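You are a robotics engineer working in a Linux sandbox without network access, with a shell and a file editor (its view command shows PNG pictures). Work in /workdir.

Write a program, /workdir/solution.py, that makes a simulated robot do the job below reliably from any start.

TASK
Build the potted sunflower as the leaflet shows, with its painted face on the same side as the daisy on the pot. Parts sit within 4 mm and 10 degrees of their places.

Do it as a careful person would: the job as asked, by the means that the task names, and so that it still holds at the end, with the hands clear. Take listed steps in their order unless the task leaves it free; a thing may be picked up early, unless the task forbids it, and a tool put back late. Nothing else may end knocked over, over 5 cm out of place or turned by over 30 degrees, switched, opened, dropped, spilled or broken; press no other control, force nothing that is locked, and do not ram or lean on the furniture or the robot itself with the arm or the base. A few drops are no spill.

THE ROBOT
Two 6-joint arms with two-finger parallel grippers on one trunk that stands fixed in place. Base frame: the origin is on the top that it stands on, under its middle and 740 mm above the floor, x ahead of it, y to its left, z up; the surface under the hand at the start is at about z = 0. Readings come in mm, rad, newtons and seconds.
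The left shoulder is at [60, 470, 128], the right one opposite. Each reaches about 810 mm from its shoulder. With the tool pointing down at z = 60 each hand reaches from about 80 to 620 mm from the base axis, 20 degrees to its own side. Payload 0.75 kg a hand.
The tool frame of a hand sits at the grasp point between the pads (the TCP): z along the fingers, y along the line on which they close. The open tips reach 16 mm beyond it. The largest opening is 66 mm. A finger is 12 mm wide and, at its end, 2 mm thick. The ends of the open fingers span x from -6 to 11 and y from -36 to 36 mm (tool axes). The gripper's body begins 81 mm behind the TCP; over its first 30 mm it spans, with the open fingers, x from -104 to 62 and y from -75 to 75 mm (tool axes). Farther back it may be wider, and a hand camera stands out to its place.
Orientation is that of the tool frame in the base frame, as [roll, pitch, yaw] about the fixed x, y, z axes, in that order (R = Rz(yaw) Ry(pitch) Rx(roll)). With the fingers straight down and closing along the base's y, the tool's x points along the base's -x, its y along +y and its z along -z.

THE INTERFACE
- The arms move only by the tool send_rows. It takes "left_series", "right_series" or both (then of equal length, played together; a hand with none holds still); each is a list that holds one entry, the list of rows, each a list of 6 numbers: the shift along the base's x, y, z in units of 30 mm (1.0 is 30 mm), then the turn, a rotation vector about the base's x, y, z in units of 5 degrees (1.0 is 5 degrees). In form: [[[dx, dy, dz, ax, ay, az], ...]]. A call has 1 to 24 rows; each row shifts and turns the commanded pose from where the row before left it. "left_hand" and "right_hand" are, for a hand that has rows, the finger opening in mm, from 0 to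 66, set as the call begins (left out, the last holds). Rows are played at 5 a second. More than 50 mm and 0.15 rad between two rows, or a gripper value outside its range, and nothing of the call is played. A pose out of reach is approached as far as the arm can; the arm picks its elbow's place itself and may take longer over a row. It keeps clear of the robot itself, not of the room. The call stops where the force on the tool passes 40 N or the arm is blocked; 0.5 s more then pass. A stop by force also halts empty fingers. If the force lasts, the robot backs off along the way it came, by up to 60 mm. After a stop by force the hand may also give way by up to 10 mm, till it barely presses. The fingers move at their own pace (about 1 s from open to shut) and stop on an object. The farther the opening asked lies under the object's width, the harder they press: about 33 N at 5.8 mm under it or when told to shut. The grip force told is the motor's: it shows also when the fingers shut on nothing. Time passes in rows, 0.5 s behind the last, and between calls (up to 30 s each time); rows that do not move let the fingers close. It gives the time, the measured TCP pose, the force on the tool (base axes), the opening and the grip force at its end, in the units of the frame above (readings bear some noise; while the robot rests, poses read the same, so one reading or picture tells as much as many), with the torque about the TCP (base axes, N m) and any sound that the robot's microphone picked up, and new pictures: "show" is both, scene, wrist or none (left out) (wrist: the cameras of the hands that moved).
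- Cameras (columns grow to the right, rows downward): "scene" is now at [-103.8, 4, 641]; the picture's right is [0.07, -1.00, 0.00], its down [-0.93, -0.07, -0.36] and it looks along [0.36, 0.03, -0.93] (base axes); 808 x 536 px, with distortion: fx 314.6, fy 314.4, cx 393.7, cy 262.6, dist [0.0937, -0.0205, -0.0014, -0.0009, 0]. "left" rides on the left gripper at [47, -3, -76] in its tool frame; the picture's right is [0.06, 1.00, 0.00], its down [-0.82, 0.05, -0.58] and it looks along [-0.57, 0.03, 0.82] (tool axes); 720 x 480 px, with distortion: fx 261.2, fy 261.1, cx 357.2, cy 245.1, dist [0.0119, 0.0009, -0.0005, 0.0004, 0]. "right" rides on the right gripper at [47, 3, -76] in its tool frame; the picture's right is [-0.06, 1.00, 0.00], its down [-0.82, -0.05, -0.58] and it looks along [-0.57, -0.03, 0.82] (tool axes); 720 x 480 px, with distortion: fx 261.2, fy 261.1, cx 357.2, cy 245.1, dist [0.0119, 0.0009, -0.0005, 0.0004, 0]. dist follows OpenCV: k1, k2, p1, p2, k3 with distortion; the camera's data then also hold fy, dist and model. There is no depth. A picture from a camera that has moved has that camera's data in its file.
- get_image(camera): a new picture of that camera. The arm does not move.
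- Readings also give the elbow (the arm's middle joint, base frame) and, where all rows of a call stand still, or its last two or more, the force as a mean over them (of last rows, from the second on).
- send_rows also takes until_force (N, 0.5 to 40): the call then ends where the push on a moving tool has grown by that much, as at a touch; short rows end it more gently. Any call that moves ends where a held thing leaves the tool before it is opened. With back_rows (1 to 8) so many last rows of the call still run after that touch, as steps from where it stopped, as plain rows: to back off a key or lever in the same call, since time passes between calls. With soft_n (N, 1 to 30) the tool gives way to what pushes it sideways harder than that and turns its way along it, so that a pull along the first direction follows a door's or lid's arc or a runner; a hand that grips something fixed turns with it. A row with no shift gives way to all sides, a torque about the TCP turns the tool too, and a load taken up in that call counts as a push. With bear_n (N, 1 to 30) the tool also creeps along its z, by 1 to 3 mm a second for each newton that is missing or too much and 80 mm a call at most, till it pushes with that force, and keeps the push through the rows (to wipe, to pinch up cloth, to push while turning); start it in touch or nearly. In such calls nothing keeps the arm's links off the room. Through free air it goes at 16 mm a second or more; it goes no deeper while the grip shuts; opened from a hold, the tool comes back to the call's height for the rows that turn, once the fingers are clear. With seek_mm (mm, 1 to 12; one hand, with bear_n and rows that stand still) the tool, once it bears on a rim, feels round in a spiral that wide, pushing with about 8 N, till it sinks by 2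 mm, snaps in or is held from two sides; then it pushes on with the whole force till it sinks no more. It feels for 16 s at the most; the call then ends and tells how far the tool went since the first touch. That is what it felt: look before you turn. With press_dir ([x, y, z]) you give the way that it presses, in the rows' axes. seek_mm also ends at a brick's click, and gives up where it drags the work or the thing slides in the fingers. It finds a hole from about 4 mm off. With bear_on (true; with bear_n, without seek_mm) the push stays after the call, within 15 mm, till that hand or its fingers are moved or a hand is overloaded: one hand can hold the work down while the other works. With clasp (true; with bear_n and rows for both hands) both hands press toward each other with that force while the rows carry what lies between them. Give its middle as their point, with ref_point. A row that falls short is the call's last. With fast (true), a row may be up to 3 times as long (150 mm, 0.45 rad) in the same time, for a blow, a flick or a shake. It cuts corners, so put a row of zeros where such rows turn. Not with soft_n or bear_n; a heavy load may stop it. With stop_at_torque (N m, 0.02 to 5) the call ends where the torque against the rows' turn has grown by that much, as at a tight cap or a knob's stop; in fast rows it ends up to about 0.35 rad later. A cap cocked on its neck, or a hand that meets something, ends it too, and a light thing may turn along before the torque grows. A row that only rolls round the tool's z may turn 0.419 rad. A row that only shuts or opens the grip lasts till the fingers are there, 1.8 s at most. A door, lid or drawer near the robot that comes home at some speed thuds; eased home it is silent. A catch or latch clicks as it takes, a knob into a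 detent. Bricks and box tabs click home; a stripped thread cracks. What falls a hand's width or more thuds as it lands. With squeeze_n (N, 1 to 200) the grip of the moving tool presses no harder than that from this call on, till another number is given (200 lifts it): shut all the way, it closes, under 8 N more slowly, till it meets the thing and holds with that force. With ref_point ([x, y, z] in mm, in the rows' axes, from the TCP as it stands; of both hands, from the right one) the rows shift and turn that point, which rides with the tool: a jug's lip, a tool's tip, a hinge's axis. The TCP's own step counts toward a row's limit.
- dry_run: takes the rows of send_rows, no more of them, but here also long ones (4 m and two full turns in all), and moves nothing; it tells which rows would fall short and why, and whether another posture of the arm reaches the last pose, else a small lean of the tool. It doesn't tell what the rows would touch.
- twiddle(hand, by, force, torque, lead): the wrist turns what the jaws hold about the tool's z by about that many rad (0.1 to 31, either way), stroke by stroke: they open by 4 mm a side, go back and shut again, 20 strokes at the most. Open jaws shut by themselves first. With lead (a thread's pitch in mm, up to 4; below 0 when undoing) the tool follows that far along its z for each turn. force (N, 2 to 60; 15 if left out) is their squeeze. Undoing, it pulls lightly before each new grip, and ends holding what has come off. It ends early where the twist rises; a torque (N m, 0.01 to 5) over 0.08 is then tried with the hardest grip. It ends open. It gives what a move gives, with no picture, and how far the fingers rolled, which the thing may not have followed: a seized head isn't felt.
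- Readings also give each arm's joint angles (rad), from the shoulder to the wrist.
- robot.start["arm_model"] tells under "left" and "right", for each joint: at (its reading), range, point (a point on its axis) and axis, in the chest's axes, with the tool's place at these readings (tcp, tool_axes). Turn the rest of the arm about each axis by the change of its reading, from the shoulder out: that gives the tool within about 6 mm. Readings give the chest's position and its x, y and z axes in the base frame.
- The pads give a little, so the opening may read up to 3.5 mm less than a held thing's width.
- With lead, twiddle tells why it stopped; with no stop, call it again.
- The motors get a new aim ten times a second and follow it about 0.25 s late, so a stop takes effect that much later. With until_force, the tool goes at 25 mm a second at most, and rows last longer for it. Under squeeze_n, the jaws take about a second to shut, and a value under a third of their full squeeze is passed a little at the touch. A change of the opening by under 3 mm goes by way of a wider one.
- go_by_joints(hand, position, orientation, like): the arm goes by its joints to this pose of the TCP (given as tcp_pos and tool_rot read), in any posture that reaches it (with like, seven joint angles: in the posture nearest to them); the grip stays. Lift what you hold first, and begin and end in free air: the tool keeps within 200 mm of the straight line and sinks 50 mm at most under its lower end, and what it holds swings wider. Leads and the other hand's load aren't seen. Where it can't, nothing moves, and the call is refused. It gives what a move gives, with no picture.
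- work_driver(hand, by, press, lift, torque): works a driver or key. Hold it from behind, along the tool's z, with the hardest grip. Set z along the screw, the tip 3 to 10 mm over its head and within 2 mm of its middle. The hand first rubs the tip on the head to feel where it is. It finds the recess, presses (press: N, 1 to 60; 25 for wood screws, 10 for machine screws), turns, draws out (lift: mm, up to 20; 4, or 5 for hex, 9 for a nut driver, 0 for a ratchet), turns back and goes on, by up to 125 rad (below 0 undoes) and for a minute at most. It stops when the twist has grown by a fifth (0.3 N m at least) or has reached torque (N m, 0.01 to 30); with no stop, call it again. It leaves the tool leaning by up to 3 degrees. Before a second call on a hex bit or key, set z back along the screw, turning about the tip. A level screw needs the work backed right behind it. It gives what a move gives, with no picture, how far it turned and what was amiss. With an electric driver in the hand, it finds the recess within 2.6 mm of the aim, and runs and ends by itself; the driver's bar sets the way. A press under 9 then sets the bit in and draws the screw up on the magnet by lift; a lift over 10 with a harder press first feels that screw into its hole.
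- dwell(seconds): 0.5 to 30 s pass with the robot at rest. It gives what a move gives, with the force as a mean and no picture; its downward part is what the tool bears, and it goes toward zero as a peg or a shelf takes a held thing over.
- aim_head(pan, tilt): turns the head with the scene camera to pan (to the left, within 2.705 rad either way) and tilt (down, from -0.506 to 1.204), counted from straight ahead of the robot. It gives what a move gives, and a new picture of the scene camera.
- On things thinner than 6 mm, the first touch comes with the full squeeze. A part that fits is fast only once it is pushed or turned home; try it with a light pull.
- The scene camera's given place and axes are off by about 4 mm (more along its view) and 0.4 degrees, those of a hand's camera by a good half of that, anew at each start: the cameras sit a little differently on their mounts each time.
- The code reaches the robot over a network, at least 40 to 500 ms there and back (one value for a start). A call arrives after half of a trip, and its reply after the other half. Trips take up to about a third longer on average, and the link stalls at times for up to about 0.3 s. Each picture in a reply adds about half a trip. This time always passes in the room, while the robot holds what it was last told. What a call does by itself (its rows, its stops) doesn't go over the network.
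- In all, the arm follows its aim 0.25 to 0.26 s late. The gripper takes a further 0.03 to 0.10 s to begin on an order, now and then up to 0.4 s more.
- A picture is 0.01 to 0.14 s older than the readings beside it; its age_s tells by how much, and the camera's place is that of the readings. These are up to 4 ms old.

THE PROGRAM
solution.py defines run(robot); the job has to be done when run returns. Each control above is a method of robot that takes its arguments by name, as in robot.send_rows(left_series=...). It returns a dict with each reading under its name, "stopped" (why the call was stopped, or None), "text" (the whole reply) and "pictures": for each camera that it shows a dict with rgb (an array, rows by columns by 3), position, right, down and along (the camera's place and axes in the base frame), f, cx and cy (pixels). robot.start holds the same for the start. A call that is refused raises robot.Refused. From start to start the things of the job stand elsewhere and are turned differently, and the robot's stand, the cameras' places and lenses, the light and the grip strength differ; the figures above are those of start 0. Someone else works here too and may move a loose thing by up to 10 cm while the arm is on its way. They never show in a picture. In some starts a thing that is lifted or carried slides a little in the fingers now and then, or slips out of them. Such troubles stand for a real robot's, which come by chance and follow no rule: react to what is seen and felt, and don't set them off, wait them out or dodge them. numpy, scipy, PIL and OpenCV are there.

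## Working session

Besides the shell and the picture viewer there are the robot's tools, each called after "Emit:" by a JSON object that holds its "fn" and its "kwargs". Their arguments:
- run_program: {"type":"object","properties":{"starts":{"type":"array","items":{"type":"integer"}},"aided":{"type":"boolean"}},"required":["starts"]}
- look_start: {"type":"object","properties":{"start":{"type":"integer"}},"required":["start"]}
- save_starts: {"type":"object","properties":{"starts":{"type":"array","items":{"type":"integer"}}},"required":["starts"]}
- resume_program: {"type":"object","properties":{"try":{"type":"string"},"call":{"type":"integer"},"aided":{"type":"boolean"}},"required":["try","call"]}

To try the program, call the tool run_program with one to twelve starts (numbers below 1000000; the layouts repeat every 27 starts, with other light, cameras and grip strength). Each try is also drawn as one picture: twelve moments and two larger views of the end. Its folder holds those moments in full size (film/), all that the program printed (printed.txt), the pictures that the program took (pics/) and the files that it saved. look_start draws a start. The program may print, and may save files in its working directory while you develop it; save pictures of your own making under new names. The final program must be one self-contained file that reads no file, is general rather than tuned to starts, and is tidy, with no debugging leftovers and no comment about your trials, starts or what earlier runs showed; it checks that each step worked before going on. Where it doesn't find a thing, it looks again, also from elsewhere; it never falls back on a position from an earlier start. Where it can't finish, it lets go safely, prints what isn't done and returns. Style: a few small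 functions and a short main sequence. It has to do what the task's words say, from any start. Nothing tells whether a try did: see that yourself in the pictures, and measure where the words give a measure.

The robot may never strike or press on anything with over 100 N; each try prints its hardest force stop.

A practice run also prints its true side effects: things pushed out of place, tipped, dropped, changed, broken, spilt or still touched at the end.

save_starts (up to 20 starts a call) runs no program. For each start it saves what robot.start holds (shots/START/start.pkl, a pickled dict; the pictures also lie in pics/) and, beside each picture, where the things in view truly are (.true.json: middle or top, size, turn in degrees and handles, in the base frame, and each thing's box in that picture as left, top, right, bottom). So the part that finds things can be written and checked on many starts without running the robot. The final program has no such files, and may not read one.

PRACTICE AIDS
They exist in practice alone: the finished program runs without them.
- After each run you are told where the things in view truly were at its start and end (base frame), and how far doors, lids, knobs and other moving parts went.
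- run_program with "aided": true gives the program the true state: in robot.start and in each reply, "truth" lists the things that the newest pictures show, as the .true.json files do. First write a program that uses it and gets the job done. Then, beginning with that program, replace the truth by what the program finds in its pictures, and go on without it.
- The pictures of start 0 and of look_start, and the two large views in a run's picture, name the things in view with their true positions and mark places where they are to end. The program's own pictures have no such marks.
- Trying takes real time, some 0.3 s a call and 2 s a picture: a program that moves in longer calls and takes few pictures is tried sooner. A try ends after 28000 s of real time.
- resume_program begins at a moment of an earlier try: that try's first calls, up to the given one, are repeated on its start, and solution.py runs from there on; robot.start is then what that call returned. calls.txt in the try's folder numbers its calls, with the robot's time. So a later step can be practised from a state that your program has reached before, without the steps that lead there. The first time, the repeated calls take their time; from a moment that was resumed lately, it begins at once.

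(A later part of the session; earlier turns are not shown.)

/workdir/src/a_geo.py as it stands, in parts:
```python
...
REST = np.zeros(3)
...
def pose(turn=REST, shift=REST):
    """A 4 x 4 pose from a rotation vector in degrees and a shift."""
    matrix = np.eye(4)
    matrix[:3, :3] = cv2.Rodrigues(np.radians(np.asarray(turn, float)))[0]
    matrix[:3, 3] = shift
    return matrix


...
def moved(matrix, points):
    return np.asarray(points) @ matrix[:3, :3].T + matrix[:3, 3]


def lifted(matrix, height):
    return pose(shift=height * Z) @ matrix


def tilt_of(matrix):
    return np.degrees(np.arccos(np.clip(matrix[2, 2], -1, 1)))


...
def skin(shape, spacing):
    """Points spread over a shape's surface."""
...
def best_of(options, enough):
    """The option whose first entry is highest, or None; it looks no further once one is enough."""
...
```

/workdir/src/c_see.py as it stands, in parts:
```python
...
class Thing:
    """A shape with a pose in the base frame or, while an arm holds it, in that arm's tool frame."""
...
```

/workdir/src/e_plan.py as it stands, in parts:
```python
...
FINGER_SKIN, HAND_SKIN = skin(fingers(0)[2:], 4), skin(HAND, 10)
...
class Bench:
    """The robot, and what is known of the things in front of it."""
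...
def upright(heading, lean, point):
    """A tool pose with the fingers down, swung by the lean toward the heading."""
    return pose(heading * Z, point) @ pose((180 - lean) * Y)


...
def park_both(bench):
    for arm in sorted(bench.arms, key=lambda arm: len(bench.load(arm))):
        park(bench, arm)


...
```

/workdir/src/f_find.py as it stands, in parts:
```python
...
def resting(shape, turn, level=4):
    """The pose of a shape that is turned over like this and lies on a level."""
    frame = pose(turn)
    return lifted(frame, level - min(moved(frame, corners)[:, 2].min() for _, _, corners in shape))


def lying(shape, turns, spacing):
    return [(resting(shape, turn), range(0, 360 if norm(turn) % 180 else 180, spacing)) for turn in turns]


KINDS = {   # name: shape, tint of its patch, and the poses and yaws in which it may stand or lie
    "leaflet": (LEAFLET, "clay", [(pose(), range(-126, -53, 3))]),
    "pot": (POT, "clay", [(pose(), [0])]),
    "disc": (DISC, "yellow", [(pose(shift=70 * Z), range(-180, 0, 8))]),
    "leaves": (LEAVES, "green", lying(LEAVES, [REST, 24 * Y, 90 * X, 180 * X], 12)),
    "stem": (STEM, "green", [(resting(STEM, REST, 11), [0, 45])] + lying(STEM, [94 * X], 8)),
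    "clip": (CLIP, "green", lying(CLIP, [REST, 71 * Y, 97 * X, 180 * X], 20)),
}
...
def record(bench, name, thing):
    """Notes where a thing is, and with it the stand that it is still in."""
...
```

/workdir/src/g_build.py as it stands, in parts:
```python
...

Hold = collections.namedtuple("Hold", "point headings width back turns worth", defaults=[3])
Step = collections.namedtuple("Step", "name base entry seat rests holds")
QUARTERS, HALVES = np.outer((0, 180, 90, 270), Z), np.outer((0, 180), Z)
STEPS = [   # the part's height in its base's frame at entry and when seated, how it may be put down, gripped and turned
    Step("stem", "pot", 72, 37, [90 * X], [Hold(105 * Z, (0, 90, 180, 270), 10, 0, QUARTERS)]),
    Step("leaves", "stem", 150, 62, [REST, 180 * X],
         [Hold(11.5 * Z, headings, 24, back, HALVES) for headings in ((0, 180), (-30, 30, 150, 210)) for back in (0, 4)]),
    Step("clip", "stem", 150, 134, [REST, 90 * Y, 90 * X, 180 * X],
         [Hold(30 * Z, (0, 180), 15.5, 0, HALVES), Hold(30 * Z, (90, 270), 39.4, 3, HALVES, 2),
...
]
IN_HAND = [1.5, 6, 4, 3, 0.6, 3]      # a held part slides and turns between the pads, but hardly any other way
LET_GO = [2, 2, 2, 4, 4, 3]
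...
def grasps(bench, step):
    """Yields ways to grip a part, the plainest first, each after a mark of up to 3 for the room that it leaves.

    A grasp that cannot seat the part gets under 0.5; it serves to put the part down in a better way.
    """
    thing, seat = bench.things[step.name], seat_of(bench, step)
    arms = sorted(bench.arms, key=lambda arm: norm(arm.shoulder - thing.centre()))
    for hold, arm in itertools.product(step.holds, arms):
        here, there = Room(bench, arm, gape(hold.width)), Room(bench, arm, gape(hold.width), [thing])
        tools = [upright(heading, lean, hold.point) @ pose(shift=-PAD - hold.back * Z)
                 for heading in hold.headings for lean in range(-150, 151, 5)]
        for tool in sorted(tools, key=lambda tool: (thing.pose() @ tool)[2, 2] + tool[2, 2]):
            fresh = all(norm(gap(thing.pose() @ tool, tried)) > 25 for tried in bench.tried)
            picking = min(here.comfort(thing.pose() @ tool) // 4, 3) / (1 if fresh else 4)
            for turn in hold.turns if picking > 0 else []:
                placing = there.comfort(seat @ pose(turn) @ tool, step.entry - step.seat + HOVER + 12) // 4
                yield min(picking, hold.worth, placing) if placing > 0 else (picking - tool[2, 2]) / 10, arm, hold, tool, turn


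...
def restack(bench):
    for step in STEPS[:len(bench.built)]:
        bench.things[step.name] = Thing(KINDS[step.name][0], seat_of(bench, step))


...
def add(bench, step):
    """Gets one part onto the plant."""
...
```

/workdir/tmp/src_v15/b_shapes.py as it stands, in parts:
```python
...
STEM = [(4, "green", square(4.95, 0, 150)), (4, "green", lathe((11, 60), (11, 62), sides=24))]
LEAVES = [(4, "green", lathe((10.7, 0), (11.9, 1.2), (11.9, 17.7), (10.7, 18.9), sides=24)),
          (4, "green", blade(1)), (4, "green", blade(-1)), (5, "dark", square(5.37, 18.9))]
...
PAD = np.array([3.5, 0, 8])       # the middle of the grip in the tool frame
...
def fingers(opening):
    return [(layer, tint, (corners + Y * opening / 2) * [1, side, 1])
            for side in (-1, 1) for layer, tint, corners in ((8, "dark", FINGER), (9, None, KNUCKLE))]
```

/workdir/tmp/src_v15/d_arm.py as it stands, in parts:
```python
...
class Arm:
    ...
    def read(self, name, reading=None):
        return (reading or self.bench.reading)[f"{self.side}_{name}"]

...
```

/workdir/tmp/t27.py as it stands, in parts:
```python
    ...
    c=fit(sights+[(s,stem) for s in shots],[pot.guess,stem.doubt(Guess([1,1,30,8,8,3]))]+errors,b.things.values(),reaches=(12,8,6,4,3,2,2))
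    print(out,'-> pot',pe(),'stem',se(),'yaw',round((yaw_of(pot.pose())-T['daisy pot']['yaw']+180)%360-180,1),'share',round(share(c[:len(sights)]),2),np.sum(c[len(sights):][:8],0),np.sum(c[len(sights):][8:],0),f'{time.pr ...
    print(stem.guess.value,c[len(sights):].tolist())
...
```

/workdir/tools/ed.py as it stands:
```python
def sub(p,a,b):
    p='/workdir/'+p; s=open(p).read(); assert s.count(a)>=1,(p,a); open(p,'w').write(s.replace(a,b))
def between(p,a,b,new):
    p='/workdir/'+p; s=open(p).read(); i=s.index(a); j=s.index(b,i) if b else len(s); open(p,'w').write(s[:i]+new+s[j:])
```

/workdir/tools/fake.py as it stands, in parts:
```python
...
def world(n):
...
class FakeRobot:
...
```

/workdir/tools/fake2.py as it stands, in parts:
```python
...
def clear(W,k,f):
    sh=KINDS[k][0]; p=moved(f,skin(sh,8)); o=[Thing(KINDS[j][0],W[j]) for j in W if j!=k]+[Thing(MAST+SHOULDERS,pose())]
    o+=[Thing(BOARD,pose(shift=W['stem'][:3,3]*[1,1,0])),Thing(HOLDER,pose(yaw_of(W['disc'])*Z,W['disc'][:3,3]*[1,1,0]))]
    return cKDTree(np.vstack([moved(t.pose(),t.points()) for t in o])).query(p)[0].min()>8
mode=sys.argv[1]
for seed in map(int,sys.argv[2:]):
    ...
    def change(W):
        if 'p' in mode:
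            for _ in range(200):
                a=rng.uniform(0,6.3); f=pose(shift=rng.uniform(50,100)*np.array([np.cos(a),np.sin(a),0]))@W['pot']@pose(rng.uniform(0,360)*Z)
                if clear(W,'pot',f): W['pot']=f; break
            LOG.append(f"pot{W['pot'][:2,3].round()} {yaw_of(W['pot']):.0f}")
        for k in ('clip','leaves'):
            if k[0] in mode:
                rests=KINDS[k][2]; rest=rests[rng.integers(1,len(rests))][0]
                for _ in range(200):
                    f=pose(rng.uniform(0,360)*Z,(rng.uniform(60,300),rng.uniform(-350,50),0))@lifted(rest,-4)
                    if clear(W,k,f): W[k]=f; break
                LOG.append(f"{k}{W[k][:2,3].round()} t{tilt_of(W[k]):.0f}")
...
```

```bash
cd /workdir && cat tools/fake.py; cat tools/brief.sh; cat tmp/ends.py; cat tools/ed.py; cat tools/shape.py | head -60
```

```text
"""kinematic stand-in: checks planning on all layouts without vision"""
exec(open('/workdir/tools/shape.py').read())
import time,traceback
NAMES={'pot':'daisy pot','stem':'square stem','leaves':'leaf pair','clip':'disc clip','disc':'sunflower disc','leaflet':'sunflower leaflet'}
real_candidates=candidates
def world(n):
    st,sh,T=start(n); W={}
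    for k,v in NAMES.items():
        if v not in T or (k in('clip','leaves') and T[v]['tilt']>10): f=real_candidates(sh,*KINDS[k],[])[0][1]
        else:
            t=T[v]; z=t['centre'][2] if k=='disc' else t['foot_top_z'][0]; f=pose(t['yaw']*Z,t['centre'][:2]+[z])
            if k=='disc': f=f@pose(-3*X)
        W[k]=f
    return st,W
class FakeRobot:
    class Refused(Exception): pass
    def __init__(r,st):
        r.start=r.now=dict(st); r.now['text']=''; r.now['stopped']=None; r.b=FakeBench(st); r.cmd={a.side:a.chain(a.joints())[0] for a in r.b.arms}; r.q={a.side:a.joints() for a in r.b.arms}
        r.t=0; r.calls=0; r.pics=0; r.worst=(99,''); r.bench=None
    def aim_head(r,**k): r.t+=1.2; r.calls+=1; r.pics+=1; return r.now
    def send_rows(r,show=None,**k):
        r.calls+=1; r.now=dict(r.now); n=0
        for a in r.b.arms:
            rows=k.get(a.side+'_series')
            if not rows: continue
            r.pics+=bool(show); n=len(rows[0]); assert n<=24
            if a.side+'_hand' in k:
                w=k[a.side+'_hand']; r.now[a.side+'_grip_width']=w if w else r.hold.width-0.5
            for row in rows[0]:
                row=np.array(row)*[30,30,30,5,5,5]; assert norm(row[:3])<50 and norm(row[3:])<8.59,row
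                c=pose(row[3:])@r.cmd[a.side]; c[:3,3]=r.cmd[a.side][:3,3]+row[:3]; r.cmd[a.side]=c; q=r.q[a.side]
                for _ in range(8): q=q+a.toward(c,q,a.chain(q)[0])
                assert norm(gap(c,a.chain(q)[0]))<1 and abs(q-r.q[a.side]).max()<.5,('jump',q,r.q[a.side])
                r.q[a.side]=q
            T=a.chain(q)[0]; r.now[a.side+'_joint angles']=np.insert(q,2,0); r.now[a.side+'_tcp_pos']=T[:3,3]; r.now[a.side+'_tool_rot']=Rotation.from_matrix(T[:3,:3]).as_euler('xyz')
            r.now[a.side+'_force']=np.zeros(3)
            for s in STEPS:
                th=r.bench.things.get(s.name)
                if th and th.arm and th.arm.side==a.side:
                    m=(inv(seat_of(r.bench,s))@T@th.local())[:3,3]
                    if norm(m[:2])<5 and m[2]<0.5 or moved(T@th.local(),th.points())[:,2].min()<0 and r.setting: r.now[a.side+'_force']=20*Z
        r.t+=n*.2+.8; return r.now
class FakeShot:
    def __init__(s,bench,arm):
        s.arm=arm; s.cam=arm.tool()@pose(shift=CAMERA) if arm else pose(shift=(-104,4,641)); s.slack=loose(1,1); s.hands=[None,None]; s.tints={'dark':np.zeros((9,9),np.float32)}
    def camera(s): return s.cam
    def pixels(s,p): return p[...,:2]*0
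def shoot(b,*arms):
    b.call("send_rows", **{arm.side + "_series": [[[0] * 6]] for arm in arms}, show="wrist"); return [FakeShot(b,a) for a in arms]
def overview(b): b.call('aim_head'); return FakeShot(b,None)
Bench.shoot=shoot; Bench.overview=overview
_init=Bench.__init__
def init(b,r): _init(b,r); r.bench=b
Bench.__init__=init
fit=lambda sights,*a,**k: np.array([[100,100]]*len(sights)); aim=lambda *a:1; _sl,_la=slide,layers; slide=lambda s,*a:(1,np.zeros(2)) if isinstance(s,FakeShot) else _sl(s,*a); layers=lambda s,*a:0 if isinstance(s,FakeShot) else _la(s,*a); daisy_turn=lambda *a:0; shows_face=lambda *a:True
def find_wall(b): b.walls[1]=598 if R.n in (2,7,17,21,4,20,16) else 640
def candidates(shot,shape,*a): return [(1,R.W[k]) for k,v in KINDS.items() if v[0] is shape]
LOG=[]
_cg=choose_grasp
def choose_grasp(b,s):
    t=time.process_time(); arm,hold,g=_cg(b,s); R.hold=hold; th=b.things[s.name]
    LOG.append(f"{s.name} {arm.side[0]}{[h is hold for h in s.holds].index(True)} {tilt_of(g@pose(180*X)):.0f} {Room(b,arm,gape(hold.width)).comfort(th.pose()@g):.0f}/{Room(b,arm,gape(hold.width),[th]).comfort(seat_of(b,s)@g,s.entry-s.seat+32):.0f}")
    return arm,hold,g
_lg=let_go
def let_go(b,name): _lg(b,name); R.W[name]=b.things[name].pose()
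_sd=set_down
def set_down(b,s): R.setting=True; _sd(b,s); R.setting=False; f=R.W[s.name]; f[2,3]-=moved(f,b.things[s.name].points())[:,2].min(); b.things[s.name]=Thing(KINDS[s.name][0],f); LOG.append(f'SETDOWN{f[:2,3].round()} t{tilt_of(f):.0f}')
def print_(*a): LOG.append('<'+' '.join(map(str,a))+'>')
def trial(n,change=None):
    global R,print
    st,W=world(n); R=FakeRobot(st); R.W=W; R.n=n; R.setting=False; LOG.clear(); t=time.process_time()
    if change: change(W)
    print=print_
    try: run(R)
    except Exception as e: LOG.append(traceback.format_exc()[-900:])
    del print
    print(f'{n:2} t{R.t:.0f} c{R.calls} p{R.pics} cpu{time.process_time()-t:.0f} |',' | '.join(LOG),flush=True)
if __name__=='__main__':
    for n in map(int,sys.argv[1:]): trial(n)
#!/bin/bash
for d in "$@"; do echo "== $d"; grep -E "!!|TEXT|STOPPED|LAG|is_seated \[|tie_arms \[|VARIANT|choose_grasp|still_held|measure_pot \[|locate \[|set_down|Traceback|Error" $d/log.txt | grep -v "fit \|!! add\|!! prepare" | cut -c1-${W:-200}; done
import pickle,sys
for d in sys.argv[1:]:
    R=pickle.load(open(d+'/log.pkl','rb')); last={}
    for r in R:
        for t in r.get('truth') or []: last[t['name']]=t
    print(d)
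    for n,t in last.items():
        if n in('daisy pot','square stem','leaf pair','disc clip','sunflower disc'): print('  ',n,t['centre'],t['yaw'],t['tilt'],{k:v for k,v in t.items() if k not in('name','centre','yaw','tilt','box','boxes')})
def sub(p,a,b):
    p='/workdir/'+p; s=open(p).read(); assert s.count(a)>=1,(p,a); open(p,'w').write(s.replace(a,b))
def between(p,a,b,new):
    p='/workdir/'+p; s=open(p).read(); i=s.index(a); j=s.index(b,i) if b else len(s); open(p,'w').write(s[:i]+new+s[j:])
"""dev helpers: overlay + shape parameter fitting"""
import pickle,sys,os
os.environ.setdefault('OMP_NUM_THREADS','1')
src=''.join(open('/workdir/src/'+f).read() for f in sorted(os.listdir('/workdir/src')) if f.endswith('.py'))
exec(compile(src,'src','exec'))
np.set_printoptions(precision=2,suppress=True,linewidth=200)
def overlay(shot,things,others=(),box=None,sc=3,size=420,label=''):
    mask=layers(shot,list(things)+list(others)); pts=[]
    for t in things:
        for tint,p,px,n in outline(shot,t,mask):
            o,th=find_edges(shot,tint,px,n,2); pts+=list(zip(px,th&(abs(o)<1.2)))
    if box is None:
        a=np.array([p for p,_ in pts]) if pts else np.array([[0,0],[720,480]]); c=(a.min(0)+a.max(0))/2; r=(a.max(0)-a.min(0)).max()/2+12; box=(c[0]-r,c[1]-r,2*r)
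    sc=size/box[2]; M=np.array([[sc,0,-box[0]*sc],[0,sc,-box[1]*sc]])
    im=cv2.warpAffine(np.ascontiguousarray(shot.lens['rgb'][...,::-1]),M,(size,size),flags=cv2.INTER_CUBIC)
    for p,ok in pts: cv2.circle(im,tuple(np.int32((M[:,:2]@p+M[:,2])*8)),9,(255,0,0) if ok else (0,0,255),-1,cv2.LINE_AA,3)
    cv2.putText(im,label,(3,14),0,.45,(255,0,255),1)
    return im
def mosaic(ims,cols,name='/workdir/tmp/m.png'):
    ims=list(ims)
    while len(ims)%cols: ims.append(ims[0]*0)
    cv2.imwrite(name,np.vstack([np.hstack(ims[i:i+cols]) for i in range(0,len(ims),cols)]))
def shapefit(sights,guesses,makers,p0,others=(),iters=6,sig=3.0,reach=3,swell=0.002):
    """makers: {thing: f(p)->shape}. Joint Gauss-Newton on poses + shape parameters."""
    p=np.array(p0,float); shots=list(dict.fromkeys(s for s,_ in sights)); things=list(dict.fromkeys([t for _,t in sights]+list(others)))
    guesses=list(guesses)+[s.slack for s in shots]; spread=np.concatenate([g.spread for g in guesses]+[np.broadcast_to(sig,len(p)),[swell]])
    for it in range(iters):
        for t,f in makers.items(): t.shape=f(p)
        rows=[];mis=[]; masks={s:layers(s,things) for s in shots}
        for s,t in sights:
            lev=leverage(s,t,guesses); seen=s.relative(t); full=t.shape
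            var=[makers[t](p+0.05*e) for e in np.eye(len(p))] if t in makers else None
            for k in range(len(full)):
                t.shape=[full[k]]
                for tint,pt,px,n in outline(s,t,masks[s]):
                    o,th=find_edges(s,tint,px,n,reach); sl=np.c_[n,-(n*pt[:,:2]).sum(1)/pt[:,2]]*s.lens['f']/pt[:,2:]
                    def sup(c):
                        r=s.project(rim(moved(seen,c))); e=np.roll(r,-1,0)-r; ok=norm(e,axis=1)>1e-6; nn=(e[:,::-1]*[1,-1])[ok]/norm(e[ok],axis=1)[:,None]
                        return -((px[:,None]-r[ok])*nn).sum(2).max(1)
                    D=np.array([(sup(v[k][2])-sup(full[k][2]))/0.05 for v in var]).T if var else np.zeros((len(o),len(p)))
                    rows.append(np.c_[np.c_[np.cross(pt,sl),sl]@lev,D,np.ones(len(o))][th]); mis.append(o[th])
            t.shape=full
        rows=np.vstack(rows);mis=np.concatenate(mis); val=np.concatenate([g.value for g in guesses]+[p-p0,[0]]); step=val*0
        for scale in np.geomspace(reach,0.7,5):
            w=rows.T/(1+((mis-rows@step)/scale)**2)**2/.36; step=np.linalg.solve(w@rows+np.diag(spread**-2.),w@mis-val/spread**2)
        for g,c in zip(guesses,step[:6*len(guesses)].reshape(-1,6)): g.value+=c
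        p+=step[6*len(guesses):-1]
    for t,f in makers.items(): t.shape=f(p)
    print('p',p,'swell',step[-1].round(2),'med px',np.median(abs(mis-rows@step)).round(3),'n',len(mis))
    return p
import json
class FakeBench:
    def __init__(b,st):
        b.robot=b; b.start=b.reading=st; b.arms=[Arm(b,s) for s in('left','right')]
def truth(n):
    T={}
    for c in('scene','left','right'): T.update({t['name']:t for t in json.load(open(f'/workdir/shots/{n}/pics/000_{c}.true.json'))['things']})
    return T
def start(n):
    st=pickle.load(open(f'/workdir/shots/{n}/start.pkl','rb')); return st,Shot(st['pictures']['scene'],st,FakeBench(st).arms,None,cast_of(st['pictures']['scene'])),truth(n)
```

```bash
cd /workdir && cp -r src tmp/src_v16 && cat > tmp/e1.py <<'EOF'
exec(open('/workdir/tools/ed.py').read())
sub('src/f_find.py','[REST, 24 * Y, 90 * X, 180 * X], 12)','[REST, 24 * Y, 80 * X, 132 * X], 12)')
sub('src/f_find.py','[REST, 71 * Y, 97 * X, 180 * X], 20)','[REST, 71 * Y, 104 * X, 90 * Y, 180 * X], 20)')
sub('src/f_find.py','lying(STEM, [94 * X], 8)','lying(STEM, [93 * X], 8)')
between('src/g_build.py','    Step("stem"','    Step("clip"','''    Step("stem", "pot", 72, 37, [93 * X], [Hold(105 * Z, (0, 90, 180, 270), 10, back, QUARTERS) for back in (0, 4)]),
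    Step("leaves", "stem", 150, 62, [REST, 80 * X],
         [Hold(11.5 * Z, headings, 24, back, HALVES) for headings in ((0, 180), (-30, 30, 150, 210)) for back in (0, 4)]
         + [Hold(height * Z, (45, 60, 90, 120, 135, 225, 240, 270, 300, 315), 24, 4, HALVES, 2) for height in (11.5, 16, 3)]),
''')
sub('src/g_build.py','[REST, 90 * Y, 90 * X, 180 * X]','[REST, 90 * Y, 104 * X, 180 * X]')
sub('tools/fake2.py',"for k in ('clip','leaves'):","for k in ('clip','leaves','stem'):")
sub('tools/fake2.py',"rest=rests[rng.integers(1,len(rests))][0]","rest=rests[rng.integers(2 if k=='leaves' else 1,len(rests))][0]")
EOF
python3 tmp/e1.py; (timeout 550 python3 tools/fake2.py l 0 1 2 3 4 5 6 7 > tmp/fa.txt &  timeout 550 python3 tools/fake2.py l 8 9 10 11 12 13 14 15 > tmp/fb.txt; wait); cut -c1-420 tmp/fa.txt tmp/fb.txt
```

```text
 0 t954 c571 p101 cpu105 | leaves[  67. -300.] t132 | stem r0 0 14/14 | leaves r6 130 5/-1 | SETDOWN[  67. -300.] t132 | <the leaves has to be gripped anew> | leaves r6 130 5/-1 | SETDOWN[  68. -300.] t132 | <the leaves has to be gripped anew> | leaves r6 130 5/-1 | SETDOWN[  68. -301.] t132 | <the leaves has to be gripped anew> | leaves r6 130 5/-1 | SETDOWN[  69. -301.] t132 | <the leaves has to be gripped anew> | 
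 1 t537 c256 p77 cpu80 | leaves[ 240. -238.] t80 | stem r0 5 16/16 | <no grasp of the leaves leaves room> | <no grasp of the leaves leaves room> | <no grasp of the leaves leaves room> | <no grasp of the leaves leaves room> | <no grasp of the leaves leaves room> | <no grasp of the leaves leaves room> | <no grasp of the leaves leaves room> | <no grasp of the leaves leaves room> | <not built in: leaves, clip, disc>
 2 t601 c332 p83 cpu112 | leaves[ 255. -313.] t132 | stem r0 0 16/16 | leaves r6 130 5/-1 | SETDOWN[ 256. -314.] t132 | <the leaves has to be gripped anew> | leaves r6 130 4/-1 | SETDOWN[ 297. -316.] t80 | <the leaves has to be gripped anew> | <no grasp of the leaves leaves room> | <no grasp of the leaves leaves room> | <no grasp of the leaves leaves room> | <no grasp of the leaves leaves room> | <no grasp of the lea
 3 t632 c334 p83 cpu122 | leaves[ 236. -305.] t132 | stem r0 10 15/14 | leaves r6 130 5/-1 | SETDOWN[ 236. -305.] t132 | <the leaves has to be gripped anew> | leaves r6 130 4/-1 | SETDOWN[ 308. -283.] t80 | <the leaves has to be gripped anew> | <no grasp of the leaves leaves room> | <no grasp of the leaves leaves room> | <no grasp of the leaves leaves room> | <no grasp of the leaves leaves room> | <no grasp of the le
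 4 t938 c575 p101 cpu93 | leaves[ 254. -307.] t132 | stem r0 0 16/16 | leaves r6 130 4/-1 | SETDOWN[ 254. -307.] t132 | <the leaves has to be gripped anew> | leaves r6 140 4/-1 | SETDOWN[ 254. -307.] t132 | <the leaves has to be gripped anew> | leaves r6 145 5/-1 | SETDOWN[ 254. -307.] t132 | <the leaves has to be gripped anew> | leaves r6 130 4/-1 | SETDOWN[ 253. -307.] t132 | <the leaves has to be gripped anew> | l
 8 t664 c371 p86 cpu139 | leaves[ 279. -290.] t132 | stem r0 15 16/16 | leaves r6 130 5/-1 | SETDOWN[ 279. -290.] t132 | <the leaves has to be gripped anew> | leaves r6 130 5/-1 | SETDOWN[ 278. -291.] t132 | <the leaves has to be gripped anew> | leaves r6 130 4/-1 | SETDOWN[ 290. -326.] t80 | <the leaves has to be gripped anew> | <no grasp of the leaves leaves room> | <no grasp of the leaves leaves room> | <no grasp 
 9 t519 c254 p77 cpu70 | leaves[ 234. -320.] t80 | stem r0 10 14/16 | <no grasp of the leaves leaves room> | <no grasp of the leaves leaves room> | <no grasp of the leaves leaves room> | <no grasp of the leaves leaves room> | <no grasp of the leaves leaves room> | <no grasp of the leaves leaves room> | <no grasp of the leaves leaves room> | <no grasp of the leaves leaves room> | <not built in: leaves, clip, disc>
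10 t670 c371 p86 cpu120 | leaves[ 259. -290.] t132 | stem r0 5 16/13 | leaves r6 130 5/-1 | SETDOWN[ 259. -291.] t132 | <the leaves has to be gripped anew> | leaves r6 130 5/-1 | SETDOWN[ 259. -291.] t132 | <the leaves has to be gripped anew> | leaves r6 130 4/-1 | SETDOWN[ 325. -230.] t80 | <the leaves has to be gripped anew> | <no grasp of the leaves leaves room> | <no grasp of the leaves leaves room> | <no grasp o
11 t506 c253 p77 cpu78 | leaves[ 204. -339.] t80 | stem r0 5 13/16 | <no grasp of the leaves leaves room> | <no grasp of the leaves leaves room> | <no grasp of the leaves leaves room> | <no grasp of the leaves leaves room> | <no grasp of the leaves leaves room> | <no grasp of the leaves leaves room> | <no grasp of the leaves leaves room> | <no grasp of the leaves leaves room> | <not built in: leaves, clip, disc>
12 t937 c577 p101 cpu89 | leaves[ 190. -307.] t132 | stem r0 5 16/15 | leaves r6 130 5/-1 | SETDOWN[ 189. -308.] t132 | <the leaves has to be gripped anew> | leaves r6 130 5/-1 | SETDOWN[ 190. -308.] t132 | <the leaves has to be gripped anew> | leaves r6 130 5/-1 | SETDOWN[ 189. -308.] t132 | <the leaves has to be gripped anew> | leaves r6 140 4/-1 | SETDOWN[ 189. -309.] t132 | <the leaves has to be gripped anew> | l
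```

```bash
cd /workdir && cat > tmp/t60.py <<'EOF'
exec(open('/workdir/tools/shape.py').read())
cloud=skin(LEAVES,1.0); tree=cKDTree(cloud)
FS=skin(fingers(0)[2:],1.5); FS=FS[FS[:,2]>-60]
for turn in (80*X,132*X):
    f=resting(LEAVES,turn,0); print(turn,'hub centre',moved(f,9.5*Z))
    out=[]
    for op in (34,40):
      pts=np.vstack([(FS+Y*op/2)*[1,s,1] for s in(-1,1)])
      for h in (0,2,4,8,11.5,14,16,18):
        for heading in range(0,360,15):
            for lean in range(-150,151,10):
                for back in (0,3,6):
                    tool=upright(heading,lean,h*Z)@pose(shift=-PAD-back*Z); w=f@tool
                    if w[2,2]>-0.5: continue
                    floor=min(moved(w,pts)[:,2].min(),moved(w,HAND_SKIN)[:,2].min())
                    if floor<0.5: continue
                    d=tree.query(moved(tool,pts[pts[:,2]>-25]),distance_upper_bound=10)[0].min()
                    out.append((round(min(d,floor+2),1),round(d,1),round(floor,1),op,h,heading,lean,back,round(tilt_of(w@pose(180*X)))))
    out.sort(reverse=True)
    seen=set()
    for o in out:
        k=(o[3],o[4],o[7])
        if o[0]>2 and k not in seen: seen.add(k); print(o)
EOF
time python3 tmp/t60.py
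```

```text
[80.  0.  0.] hub centre [ 0.   -9.36 13.23]
(np.float64(4.0), np.float64(4.0), np.float64(2.0), 34, 18, 90, -20, 6, 60)
(np.float64(3.7), np.float64(3.7), np.float64(6.4), 40, 0, 270, 130, 6, 50)
(np.float64(2.8), np.float64(2.8), np.float64(2.0), 40, 18, 90, -20, 6, 60)
(np.float64(2.5), np.float64(2.5), np.float64(6.4), 34, 0, 270, 130, 6, 50)
(np.float64(2.5), np.float64(2.5), np.float64(5.0), 40, 0, 270, 110, 3, 30)
(np.float64(2.2), np.float64(2.2), np.float64(1.7), 34, 16, 90, -20, 6, 60)
[132.   0.   0.] hub centre [ 0.   -7.06 17.67]
(np.float64(7.9), np.float64(7.9), np.float64(8.9), 40, 0, 330, 150, 6, 40)
(np.float64(7.9), np.float64(7.9), np.float64(6.6), 40, 0, 330, 150, 3, 40)
(np.float64(7.8), np.float64(7.8), np.float64(7.5), 40, 2, 330, 150, 6, 40)
(np.float64(7.0), np.float64(7.0), np.float64(5.2), 40, 2, 330, 150, 3, 40)
(np.float64(6.5), np.float64(6.5), np.float64(6.2), 40, 4, 330, 150, 6, 40)
(np.float64(5.9), np.float64(5.9), np.float64(4.3), 40, 0, 150, -150, 0, 40)
(np.float64(5.7), np.float64(5.7), np.float64(3.9), 40, 4, 330, 150, 3, 40)
(np.float64(5.2), np.float64(5.2), np.float64(4.5), 34, 0, 345, 130, 0, 55)
(np.float64(5.2), np.float64(5.2), np.float64(3.2), 34, 2, 345, 130, 0, 55)
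(np.float64(5.0), np.float64(5.0), np.float64(9.7), 34, 0, 210, 130, 6, 44)
(np.float64(5.0), np.float64(5.0), np.float64(9.4), 34, 2, 330, 150, 6, 40)
(np.float64(4.9), np.float64(4.9), np.float64(8.5), 34, 0, 330, 150, 3, 40)
(np.float64(4.9), np.float64(4.9), np.float64(8.1), 34, 4, 330, 150, 6, 40)
(np.float64(4.9), np.float64(4.9), np.float64(7.2), 34, 2, 330, 150, 3, 40)
(np.float64(4.9), np.float64(4.9), np.float64(4.1), 34, 4, 345, 150, 3, 47)
(np.float64(4.9), np.float64(4.9), np.float64(3.5), 34, 8, 345, 150, 6, 47)
(np.float64(4.9), np.float64(4.9), np.float64(2.9), 40, 2, 150, -150, 0, 40)
(np.float64(4.2), np.float64(4.2), np.float64(3.5), 40, 8, 210, 150, 6, 40)
(np.float64(4.1), np.float64(4.9), np.float64(2.1), 34, 4, 345, 150, 0, 47)
(np.float64(3.6), np.float64(4.6), np.float64(1.6), 40, 4, 150, -150, 0, 40)
(np.float64(3.5), np.float64(4.9), np.float64(1.5), 34, 8, 345, 150, 3, 47)
(np.float64(3.2), np.float64(3.9), np.float64(1.2), 40, 8, 30, -150, 3, 40)
(np.float64(3.1), np.float64(4.9), np.float64(1.1), 34, 11.5, 345, 150, 6, 47)
(np.float64(2.6), np.float64(2.6), np.float64(1.1), 40, 11.5, 150, -150, 6, 40)
real	0m55.863s
user	0m55.725s
sys	0m0.080s
```

```bash
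cd /workdir && cat > tmp/e1.py <<'EOF'
exec(open('/workdir/tools/ed.py').read())
between('src/g_build.py','Hold = collections','IN_HAND =','''Hold = collections.namedtuple("Hold", "point headings width back turns worth slant", defaults=[3, pose()])
Step = collections.namedtuple("Step", "name base entry seat rests holds")
QUARTERS, HALVES = np.outer((0, 180, 90, 270), Z), np.outer((0, 180), Z)
STEPS = [   # the part's height in its base's frame at entry and when seated, how it may be put down, gripped and turned
    Step("stem", "pot", 72, 37, [93 * X], [Hold(105 * Z, (0, 90, 180, 270), 10, back, QUARTERS) for back in (0, 4)]),
    Step("leaves", "stem", 150, 62, [REST, 80 * X],
         [Hold(11.5 * Z, headings, 24, back, HALVES) for headings in ((0, 180), (-30, 30, 150, 210)) for back in (0, 4)]
         + [Hold((28 * side, 0, 13.4), (0, 180), 2.5, back, HALVES, 2, pose(-24 * side * Y) @ pose(90 * edge * X))
            for back in (3, 8) for side in (-1, 1) for edge in (-1, 1)]),
    Step("clip", "stem", 150, 134, [REST, 90 * Y, 104 * X, 180 * X],
         [Hold(30 * Z, (0, 180), 15.5, 0, HALVES), Hold(30 * Z, (90, 270), 39.4, 3, HALVES, 2),
          Hold(10 * Z, range(0, 360, 30), 25.8, 3, HALVES, 1.5)]),
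    Step("disc", "clip", 101, 83, [REST],
         [Hold(REST, (0, 180), 1.2, 6, [REST]), Hold(REST, (0, 180), 1.2, 6, np.outer((6, -6, 20, -20, 40, -40), Y), 0.5)]),
]
''')
sub('src/g_build.py','tools = [upright(heading, lean, hold.point) @ pose(shift=-PAD - hold.back * Z)','tools = [pose(shift=hold.point) @ hold.slant @ upright(heading, lean, REST) @ pose(shift=-PAD - hold.back * Z)')
EOF
python3 tmp/e1.py; cat > tools/fake3.py <<'EOF'
"""only the grasp choice for a part that lies anyhow"""
__name__='x'
exec(open('/workdir/tools/fake2.py').read().split('mode=sys.argv')[0])
k=sys.argv[1]; idx=[int(c) for c in sys.argv[2]]
for seed in map(int,sys.argv[3:]):
    rng=np.random.default_rng(seed); st,W=world(seed%27); R=FakeRobot(st); R.W=W; R.n=seed%27; b=Bench(R)
    rest=KINDS[k][2][idx[rng.integers(len(idx))]][0]
    for _ in range(200):
        f=pose(rng.uniform(0,360)*Z,(rng.uniform(60,300),rng.uniform(-350,50),0))@lifted(rest,-4)
        if clear(W,k,f): break
    for n in W: record(b,n,Thing(KINDS[n][0],W[n]))
    b.things[k]=Thing(KINDS[k][0],f); step=next(s for s in STEPS if s.name==k)
    b.built=[s.name for s in STEPS[:[s.name for s in STEPS].index(k)]]; restack(b); park_both(b)
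    t=time.process_time(); c=best_of(grasps(b,step),3)
    print(seed,k,f[:2,3].round(),f't{tilt_of(f):.0f}',c and (round(c[0],2),c[1].side,[h is c[2] for h in step.holds].index(True),f'pick {tilt_of(f@c[3]@pose(180*X)):.0f} place {tilt_of(c[3]@pose(180*X)):.0f}'),f'{time.process_time()-t:.0f}s',flush=True)
EOF
(timeout 550 python3 tools/fake3.py leaves 2 $(seq 0 19) > tmp/fa.txt &  timeout 550 python3 tools/fake3.py leaves 3 $(seq 20 39) > tmp/fb.txt; wait); cut -c1-420 tmp/fa.txt tmp/fb.txt
```

```text
0 leaves [ 256. -349.] t80 (2, 'right', 6, 'pick 23 place 80') 7s
1 leaves [ 288. -292.] t80 (np.float64(0.33), 'right', 6, 'pick 42 place 73') 6s
2 leaves [ 292. -259.] t80 (np.float64(0.33), 'right', 4, 'pick 37 place 75') 5s
3 leaves [101.  36.] t80 (np.float64(0.33), 'right', 10, 'pick 42 place 73') 6s
4 leaves [226. -42.] t80 (2, 'right', 4, 'pick 23 place 80') 5s
5 leaves [  71. -330.] t80 (np.float64(0.32), 'right', 6, 'pick 27 place 78') 4s
6 leaves [252.  39.] t80 None 8s
7 leaves [ 96. -23.] t80 None 7s
8 leaves [215.  15.] t80 None 6s
9 leaves [ 280. -339.] t80 (np.float64(2.0), 'right', 6, 'pick 51 place 71') 6s
10 leaves [ 278. -260.] t80 (np.float64(2.0), 'right', 4, 'pick 42 place 73') 4s
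11 leaves [109.  11.] t80 None 7s
12 leaves [ 287. -274.] t80 (2, 'right', 4, 'pick 37 place 75') 6s
13 leaves [79. 29.] t80 None 9s
14 leaves [ 239. -325.] t80 (np.float64(0.31), 'right', 4, 'pick 11 place 86') 4s
15 leaves [ 197. -292.] t80 (np.float64(0.33), 'right', 10, 'pick 51 place 71') 5s
16 leaves [ 265. -332.] t80 (2, 'right', 6, 'pick 23 place 80') 8s
17 leaves [127. -98.] t80 (np.float64(0.12), 'right', 10, 'pick 23 place 80') 9s
18 leaves [ 249. -347.] t80 (np.float64(0.33), 'right', 4, 'pick 37 place 75') 5s
19 leaves [ 280. -331.] t80 (np.float64(0.31), 'right', 6, 'pick 18 place 82') 6s
20 leaves [ 255. -348.] t132 None 4s
21 leaves [87. 33.] t132 None 8s
22 leaves [ 261. -329.] t132 (np.float64(0.07), 'right', 10, 'pick 44 place 107') 6s
23 leaves [ 238. -343.] t132 (np.float64(0.3), 'right', 8, 'pick 42 place 90') 5s
24 leaves [236.  39.] t132 None 5s
25 leaves [ 249. -301.] t132 (np.float64(0.3), 'right', 10, 'pick 44 place 88') 4s
26 leaves [ 277. -254.] t132 (np.float64(0.3), 'right', 8, 'pick 44 place 88') 4s
27 leaves [ 293. -344.] t132 (np.float64(0.29), 'right', 8, 'pick 38 place 96') 5s
28 leaves [ 236. -159.] t132 (np.float64(0.3), 'right', 8, 'pick 44 place 88') 4s
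29 leaves [ 262. -181.] t132 (np.float64(0.3), 'right', 8, 'pick 44 place 88') 7s
30 leaves [ 289. -246.] t132 (np.float64(0.3), 'right', 8, 'pick 44 place 88') 4s
31 leaves [202.  44.] t132 None 5s
32 leaves [225.  39.] t132 None 5s
33 leaves [ 118. -330.] t132 (np.float64(0.3), 'right', 8, 'pick 42 place 90') 5s
34 leaves [103.  -3.] t132 None 8s
35 leaves [122.  36.] t132 None 5s
36 leaves [ 284. -263.] t132 (np.float64(0.2), 'right', 8, 'pick 42 place 90') 4s
37 leaves [ 262. -306.] t132 (np.float64(0.3), 'right', 10, 'pick 44 place 88') 4s
38 leaves [120. -62.] t132 None 9s
39 leaves [  84. -295.] t132 None 5s
```

```bash
cd /workdir && ls -d runs/* | wc -l; grep -H "still_held.*False" runs/*/log.txt | cut -c1-150; grep -H -i "STOPPED" runs/*/log.txt | cut -c1-200 | head -40
```

```text
83
runs/023_start39/log.txt:[295 617s] still_held [] 0.0s False
runs/027_start37/log.txt:[186 405s] still_held [] 0.0s False
runs/011_start13/log.txt:[103] STOPPED stopped in row 16 (left hand): the force on the tool passed its limit at 48 N (the readings are from after the stop); the commanded pose is now the measured one
runs/011_start13/log.txt:[209] STOPPED stopped in row 5 (left hand): the arm was blocked (upper arm on something outside); the commanded pose is now the measured one
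runs/011_start13/log.txt:[210] STOPPED stopped in row 3 (left hand): the arm was blocked (upper arm on something outside); the commanded pose is now the measured one
runs/011_start13/log.txt:[211] STOPPED stopped in row 3 (left hand): the arm was blocked (upper arm on something outside); the commanded pose is now the measured one
runs/011_start13/log.txt:[212] STOPPED stopped in row 3 (left hand): the arm was blocked (upper arm on something outside); the commanded pose is now the measured one
runs/011_start13/log.txt:[401] STOPPED stopped in row 10 (left hand): the arm was blocked (upper arm on something outside); the commanded pose is now the measured one
runs/011_start13/log.txt:[402] STOPPED stopped in row 4 (left hand): the arm was blocked (upper arm on something outside); the commanded pose is now the measured one
runs/011_start13/log.txt:[403] STOPPED stopped in row 3 (left hand): the arm was blocked (upper arm on something outside); the commanded pose is now the measured one
runs/011_start13/log.txt:[406] STOPPED stopped in row 6 (left hand): the arm was blocked (upper arm on something outside); the commanded pose is now the measured one
runs/011_start13/log.txt:[409] STOPPED stopped in row 4 (left hand): the arm was blocked (upper arm on something outside); the commanded pose is now the measured one
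runs/011_start13/log.txt:[410] STOPPED stopped in row 5 (left hand): the arm was blocked (upper arm on something outside); the commanded pose is now the measured one
runs/011_start13/log.txt:[411] STOPPED stopped in row 3 (left hand): the arm was blocked (upper arm on something outside); the commanded pose is now the measured one
runs/011_start13/log.txt:[412] STOPPED stopped in row 3 (left hand): the arm was blocked (upper arm on something outside); the commanded pose is now the measured one
runs/011_start13/log.txt:[413] STOPPED stopped in row 3 (left hand): the arm was blocked (upper arm on something outside); the commanded pose is now the measured one
runs/011_start13/log.txt:[414] STOPPED stopped in row 3 (left hand): the arm was blocked (upper arm on something outside); the commanded pose is now the measured one
runs/011_start13/log.txt:[415] STOPPED stopped in row 3 (left hand): the arm was blocked (upper arm on something outside); the commanded pose is now the measured one
runs/011_start13/log.txt:[416] STOPPED stopped in row 4 (left hand): the arm was blocked (upper arm on something outside); the commanded pose is now the measured one
runs/011_start13/log.txt:[417] STOPPED stopped in row 3 (left hand): the arm was blocked; the commanded pose is now the measured one
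runs/011_start13/log.txt:[420] STOPPED stopped in row 19 (left hand): the arm was blocked (upper arm on something outside); the commanded pose is now the measured one
runs/011_start13/log.txt:[420] !! pick Trouble('the left arm was stopped: stopped in row 19 (left hand): the arm was blocked (upper arm on something outside); the commanded pose is now the measured on
runs/011_start13/log.txt:    raise Trouble(f"the {self.side} arm was stopped: {self.bench.reading['stopped']}")
runs/011_start13/log.txt:<run_path>.Trouble: the left arm was stopped: stopped in row 19 (left hand): the arm was blocked (upper arm on something outside); the commanded pose is now the measured one
runs/023_start39/log.txt:[295 617s] STOPPED stopped in row 13 (right hand): the held thing left the tool; the commanded pose is now the measured one
runs/023_start39/log.txt:[295 617s] !! place Trouble('stopped in row 13 (right hand): the held thing left the tool; the commanded pose is now the measured one')
runs/023_start39/log.txt:[295 617s] !! add Trouble('stopped in row 13 (right hand): the held thing left the tool; the commanded pose is now the measured one')
runs/027_start37/log.txt:[186 405s] STOPPED stopped in row 11 (right hand): the held thing left the tool; the commanded pose is now the measured one
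runs/027_start37/log.txt:[186 405s] !! place Trouble('stopped in row 11 (right hand): the held thing left the tool; the commanded pose is now the measured one')
runs/027_start37/log.txt:[186 405s] !! add Trouble('stopped in row 11 (right hand): the held thing left the tool; the commanded pose is now the measured one')
```

```bash
cd /workdir && grep -n -B12 -A14 "STOPPED" runs/027_start37/log.txt | cut -c1-220 | head -60; grep -n -B12 -A14 "STOPPED" runs/023_start39/log.txt | cut -c1-220 | head -60
```

```text
87-[180 397s]    TRUTH leaf pair [230.0, -257.0, 26.0] -65.0 0 -> [228.0, -258.0, 33.0] -65.0 0
88-[181 398s]    TRUTH leaf pair [228.0, -258.0, 33.0] -65.0 0 -> [230.0, -257.0, 39.0] -65.0 1
89-[182 399s]    TRUTH leaf pair [230.0, -257.0, 39.0] -65.0 1 -> [232.0, -256.0, 46.0] -65.0 1
90-[183 400s]    TRUTH leaf pair [232.0, -256.0, 46.0] -65.0 1 -> [233.0, -256.0, 53.0] -65.0 1
91-[183 400s]   glide right (6, 22) -> True 5 calls, miss [-0.1  0.2  0.   0.4  0.4 -0. ] w 22.8
92-[183 400s]       (-2.7 -1.3 -27.2 F-2) (-4.5 -1.9 -19.6 F-3) (-2.8 -1.0 -13.7 F-3) (-0.7 0.1 -6.5 F-4) (0.4 0.4 -0.0 F-3)
93-[184 401s]    TRUTH leaf pair [233.0, -256.0, 53.0] -65.0 1 -> [234.0, -256.0, 56.0] -65.0 1
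94-[184 401s]   glide right (15, 22) -> True 1 calls, miss [ 0.1 -0.3 -0.2  0.7  0.3  1.2] w 22.8
95-[184 401s] pick ['leaves'] 3.1s  stem[-1.2  1.5 -0.8]y-90.3t0.1/0 leaves[ 0.7  2.5 -1.8]y179.7t0.6/1
96-[185 402s] fit place ['leaves'] 286/290 [ 0.7 -0.3 -0.5 -0.3  0.3 -0.6]
97-[186 405s]    TRUTH leaf pair [234.0, -256.0, 56.0] -65.0 1 -> [266.0, -309.0, 14.0] -69.0 80
98-[186 405s] TEXT heard: thud
99:[186 405s] STOPPED stopped in row 11 (right hand): the held thing left the tool; the commanded pose is now the measured one
100-[186 405s] !! place Trouble('stopped in row 11 (right hand): the held thing left the tool; the commanded pose is now the measured one')
101-[186 405s] !! add Trouble('stopped in row 11 (right hand): the held thing left the tool; the commanded pose is now the measured one')
102-[186 405s] still_held [] 0.0s False
103-[188 407s]   glide right (15, 22) -> True 2 calls, miss [-0.2  0.1 -0.  -1.2 -1.8 -3.2] w 0.0
104-[189 409s] recover [] 0.1s 
105-[192 417s] follow_pot [] 0.1s 
106-[193 418s] survey [] 3.7s  leaflet[-5.1 -2.5 -0.5]y-1.0t0.0/0 pot[-1.4  1.5  1.3]y0.7t0.1/0 disc[-1.1  2.7  0. ]y-5.0t0.0/93 clip[-1.3  3.6  3.5]y176.0t0.0/0 stem[-1.2  1.5 -0.8]y-90.3t0.1/0 leaves[-4.   8.6  4.3]y17
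107-[203 446s] fit best_fit ['leaves', 'leaves'] 176/195 208/230 163/181 [-9.7  3.3  0.2 -8.  -5.4  1.8]
108-[203 446s] fit best_fit ['leaves', 'leaves'] 178/194 208/230 163/181 [ 0.  -0.  -0.   0.1  0.1  0.1]
109-[203 446s] fit best_fit ['leaves', 'leaves'] 177/194 208/230 163/181 [  0.   -0.  -30.    0.1   0.1   0.1]
110-[203 446s] fit best_fit ['leaves', 'leaves'] 175/195 208/230 164/183 [-0.  -0.  30.  -0.  -0.1 -0. ]
111-[203 446s] fit best_fit ['leaves', 'leaves'] 37/154 40/179 34/135 [ 1.  -5.5  7.1  0.2 -0.1  0.3]
112-[203 446s] locate ['leaves'] 5.0s  leaves[0.1 1.9 0.1]y-179.8t80.4/80
113-[205 453s] !! choose_grasp Trouble('no grasp of the leaves leaves room')
152-[289 608s]    TRUTH disc clip [72.0, -162.0, 30.0] 164.0 1 -> [72.0, -163.0, 35.0] 164.0 1
153-[290 609s]    TRUTH disc clip [72.0, -163.0, 35.0] 164.0 1 -> [72.0, -161.0, 44.0] 164.0 1
154-[291 610s]    TRUTH disc clip [72.0, -161.0, 44.0] 164.0 1 -> [72.0, -160.0, 51.0] 163.0 0
155-[292 611s]    TRUTH disc clip [72.0, -160.0, 51.0] 163.0 0 -> [73.0, -160.0, 57.0] 164.0 0
156-[292 611s]   glide right (6, 22) -> True 5 calls, miss [-0.1 -0.   0.1  0.2 -0.6 -0.4] w 15.0
157-[292 611s]       (-0.7 -2.5 -27.9 F-2) (-1.0 -3.9 -22.5 F-3) (-0.5 -1.6 -13.8 F-3) (-0.5 -1.2 -6.8 F-3) (0.2 -0.6 -0.4 F-2)
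158-[293 612s]    TRUTH disc clip [73.0, -160.0, 57.0] 164.0 0 -> [73.0, -158.0, 60.0] 163.0 0
159-[293 612s]   glide right (15, 22) -> True 1 calls, miss [ 0.3 -0.1 -0.2  0.   0.4  0.1] w 15.0
160-[293 612s] pick ['clip'] 2.3s  stem[-1.7  1.3 -1.1]y-89.3t0.2/0 clip[-2.6  1.   1.5]y-0.1t0.4/0
161-[294 613s] fit place ['clip'] 72/78 [ 0.8  1.7  0.2 -0.1 -0.1  0.5]
162-[295 617s]    TRUTH disc clip [73.0, -158.0, 60.0] 163.0 0 -> [147.0, -103.0, 29.0] 151.0 90
163-[295 617s] TEXT heard: thud
164:[295 617s] STOPPED stopped in row 13 (right hand): the held thing left the tool; the commanded pose is now the measured one
165-[295 617s] !! place Trouble('stopped in row 13 (right hand): the held thing left the tool; the commanded pose is now the measured one')
166-[295 617s] !! add Trouble('stopped in row 13 (right hand): the held thing left the tool; the commanded pose is now the measured one')
167-[295 617s] still_held [] 0.0s False
168-[297 619s]   glide right (15, 22) -> True 2 calls, miss [ 0.5 -0.3  0.  -1.  -3.6  5.3] w 0.0
169-[298 622s] recover [] 0.1s 
170-[301 629s] follow_pot [] 0.1s 
171-[302 630s] survey [] 1.2s  leaflet[-1.6  1.5 -0.5]y1.0t0.0/0 pot[-1.7  1.1  0.9]y0.7t0.2/0 disc[-2.5 -1.7  0. ]y-1.0t0.0/93 stem[-1.7  1.3 -1.1]y-89.3t0.2/0 leaves[-1.7  1.3 -1.5]y-0.3t0.2/0 clip[-1.4  2.5 -4.5]y-11.
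172-[311 652s] fit best_fit ['clip', 'clip'] 43/98 34/121 40/104 [7.7 2.4 3.8 0.3 2.8 3.9]
173-[311 652s] fit best_fit ['clip', 'clip'] 95/108 110/115 80/110 [12.9 19.2 -2.9 -6.2  3.7 -3.8]
174-[311 652s] fit best_fit ['clip', 'clip'] 95/108 110/115 80/110 [ 0.  0.  0. -0. -0. -0.]
175-[311 652s] fit best_fit ['clip', 'clip'] 95/108 111/116 80/110 [  0.   0. -30.  -0.   0.  -0.]
176-[311 652s] fit best_fit ['clip', 'clip'] 67/104 69/120 57/108 [ 0.5  0.3  4.3  0.5  0.1 -0.3]
177-[311 652s] fit best_fit ['clip', 'clip'] 53/107 62/118 38/111 [ 1.4  0.  33.7  0.3 -1.2 -0.1]
178-[311 652s] locate ['clip'] 5.0s  clip[-1.5  0.7  1.5]y175.1t90.3/90
```

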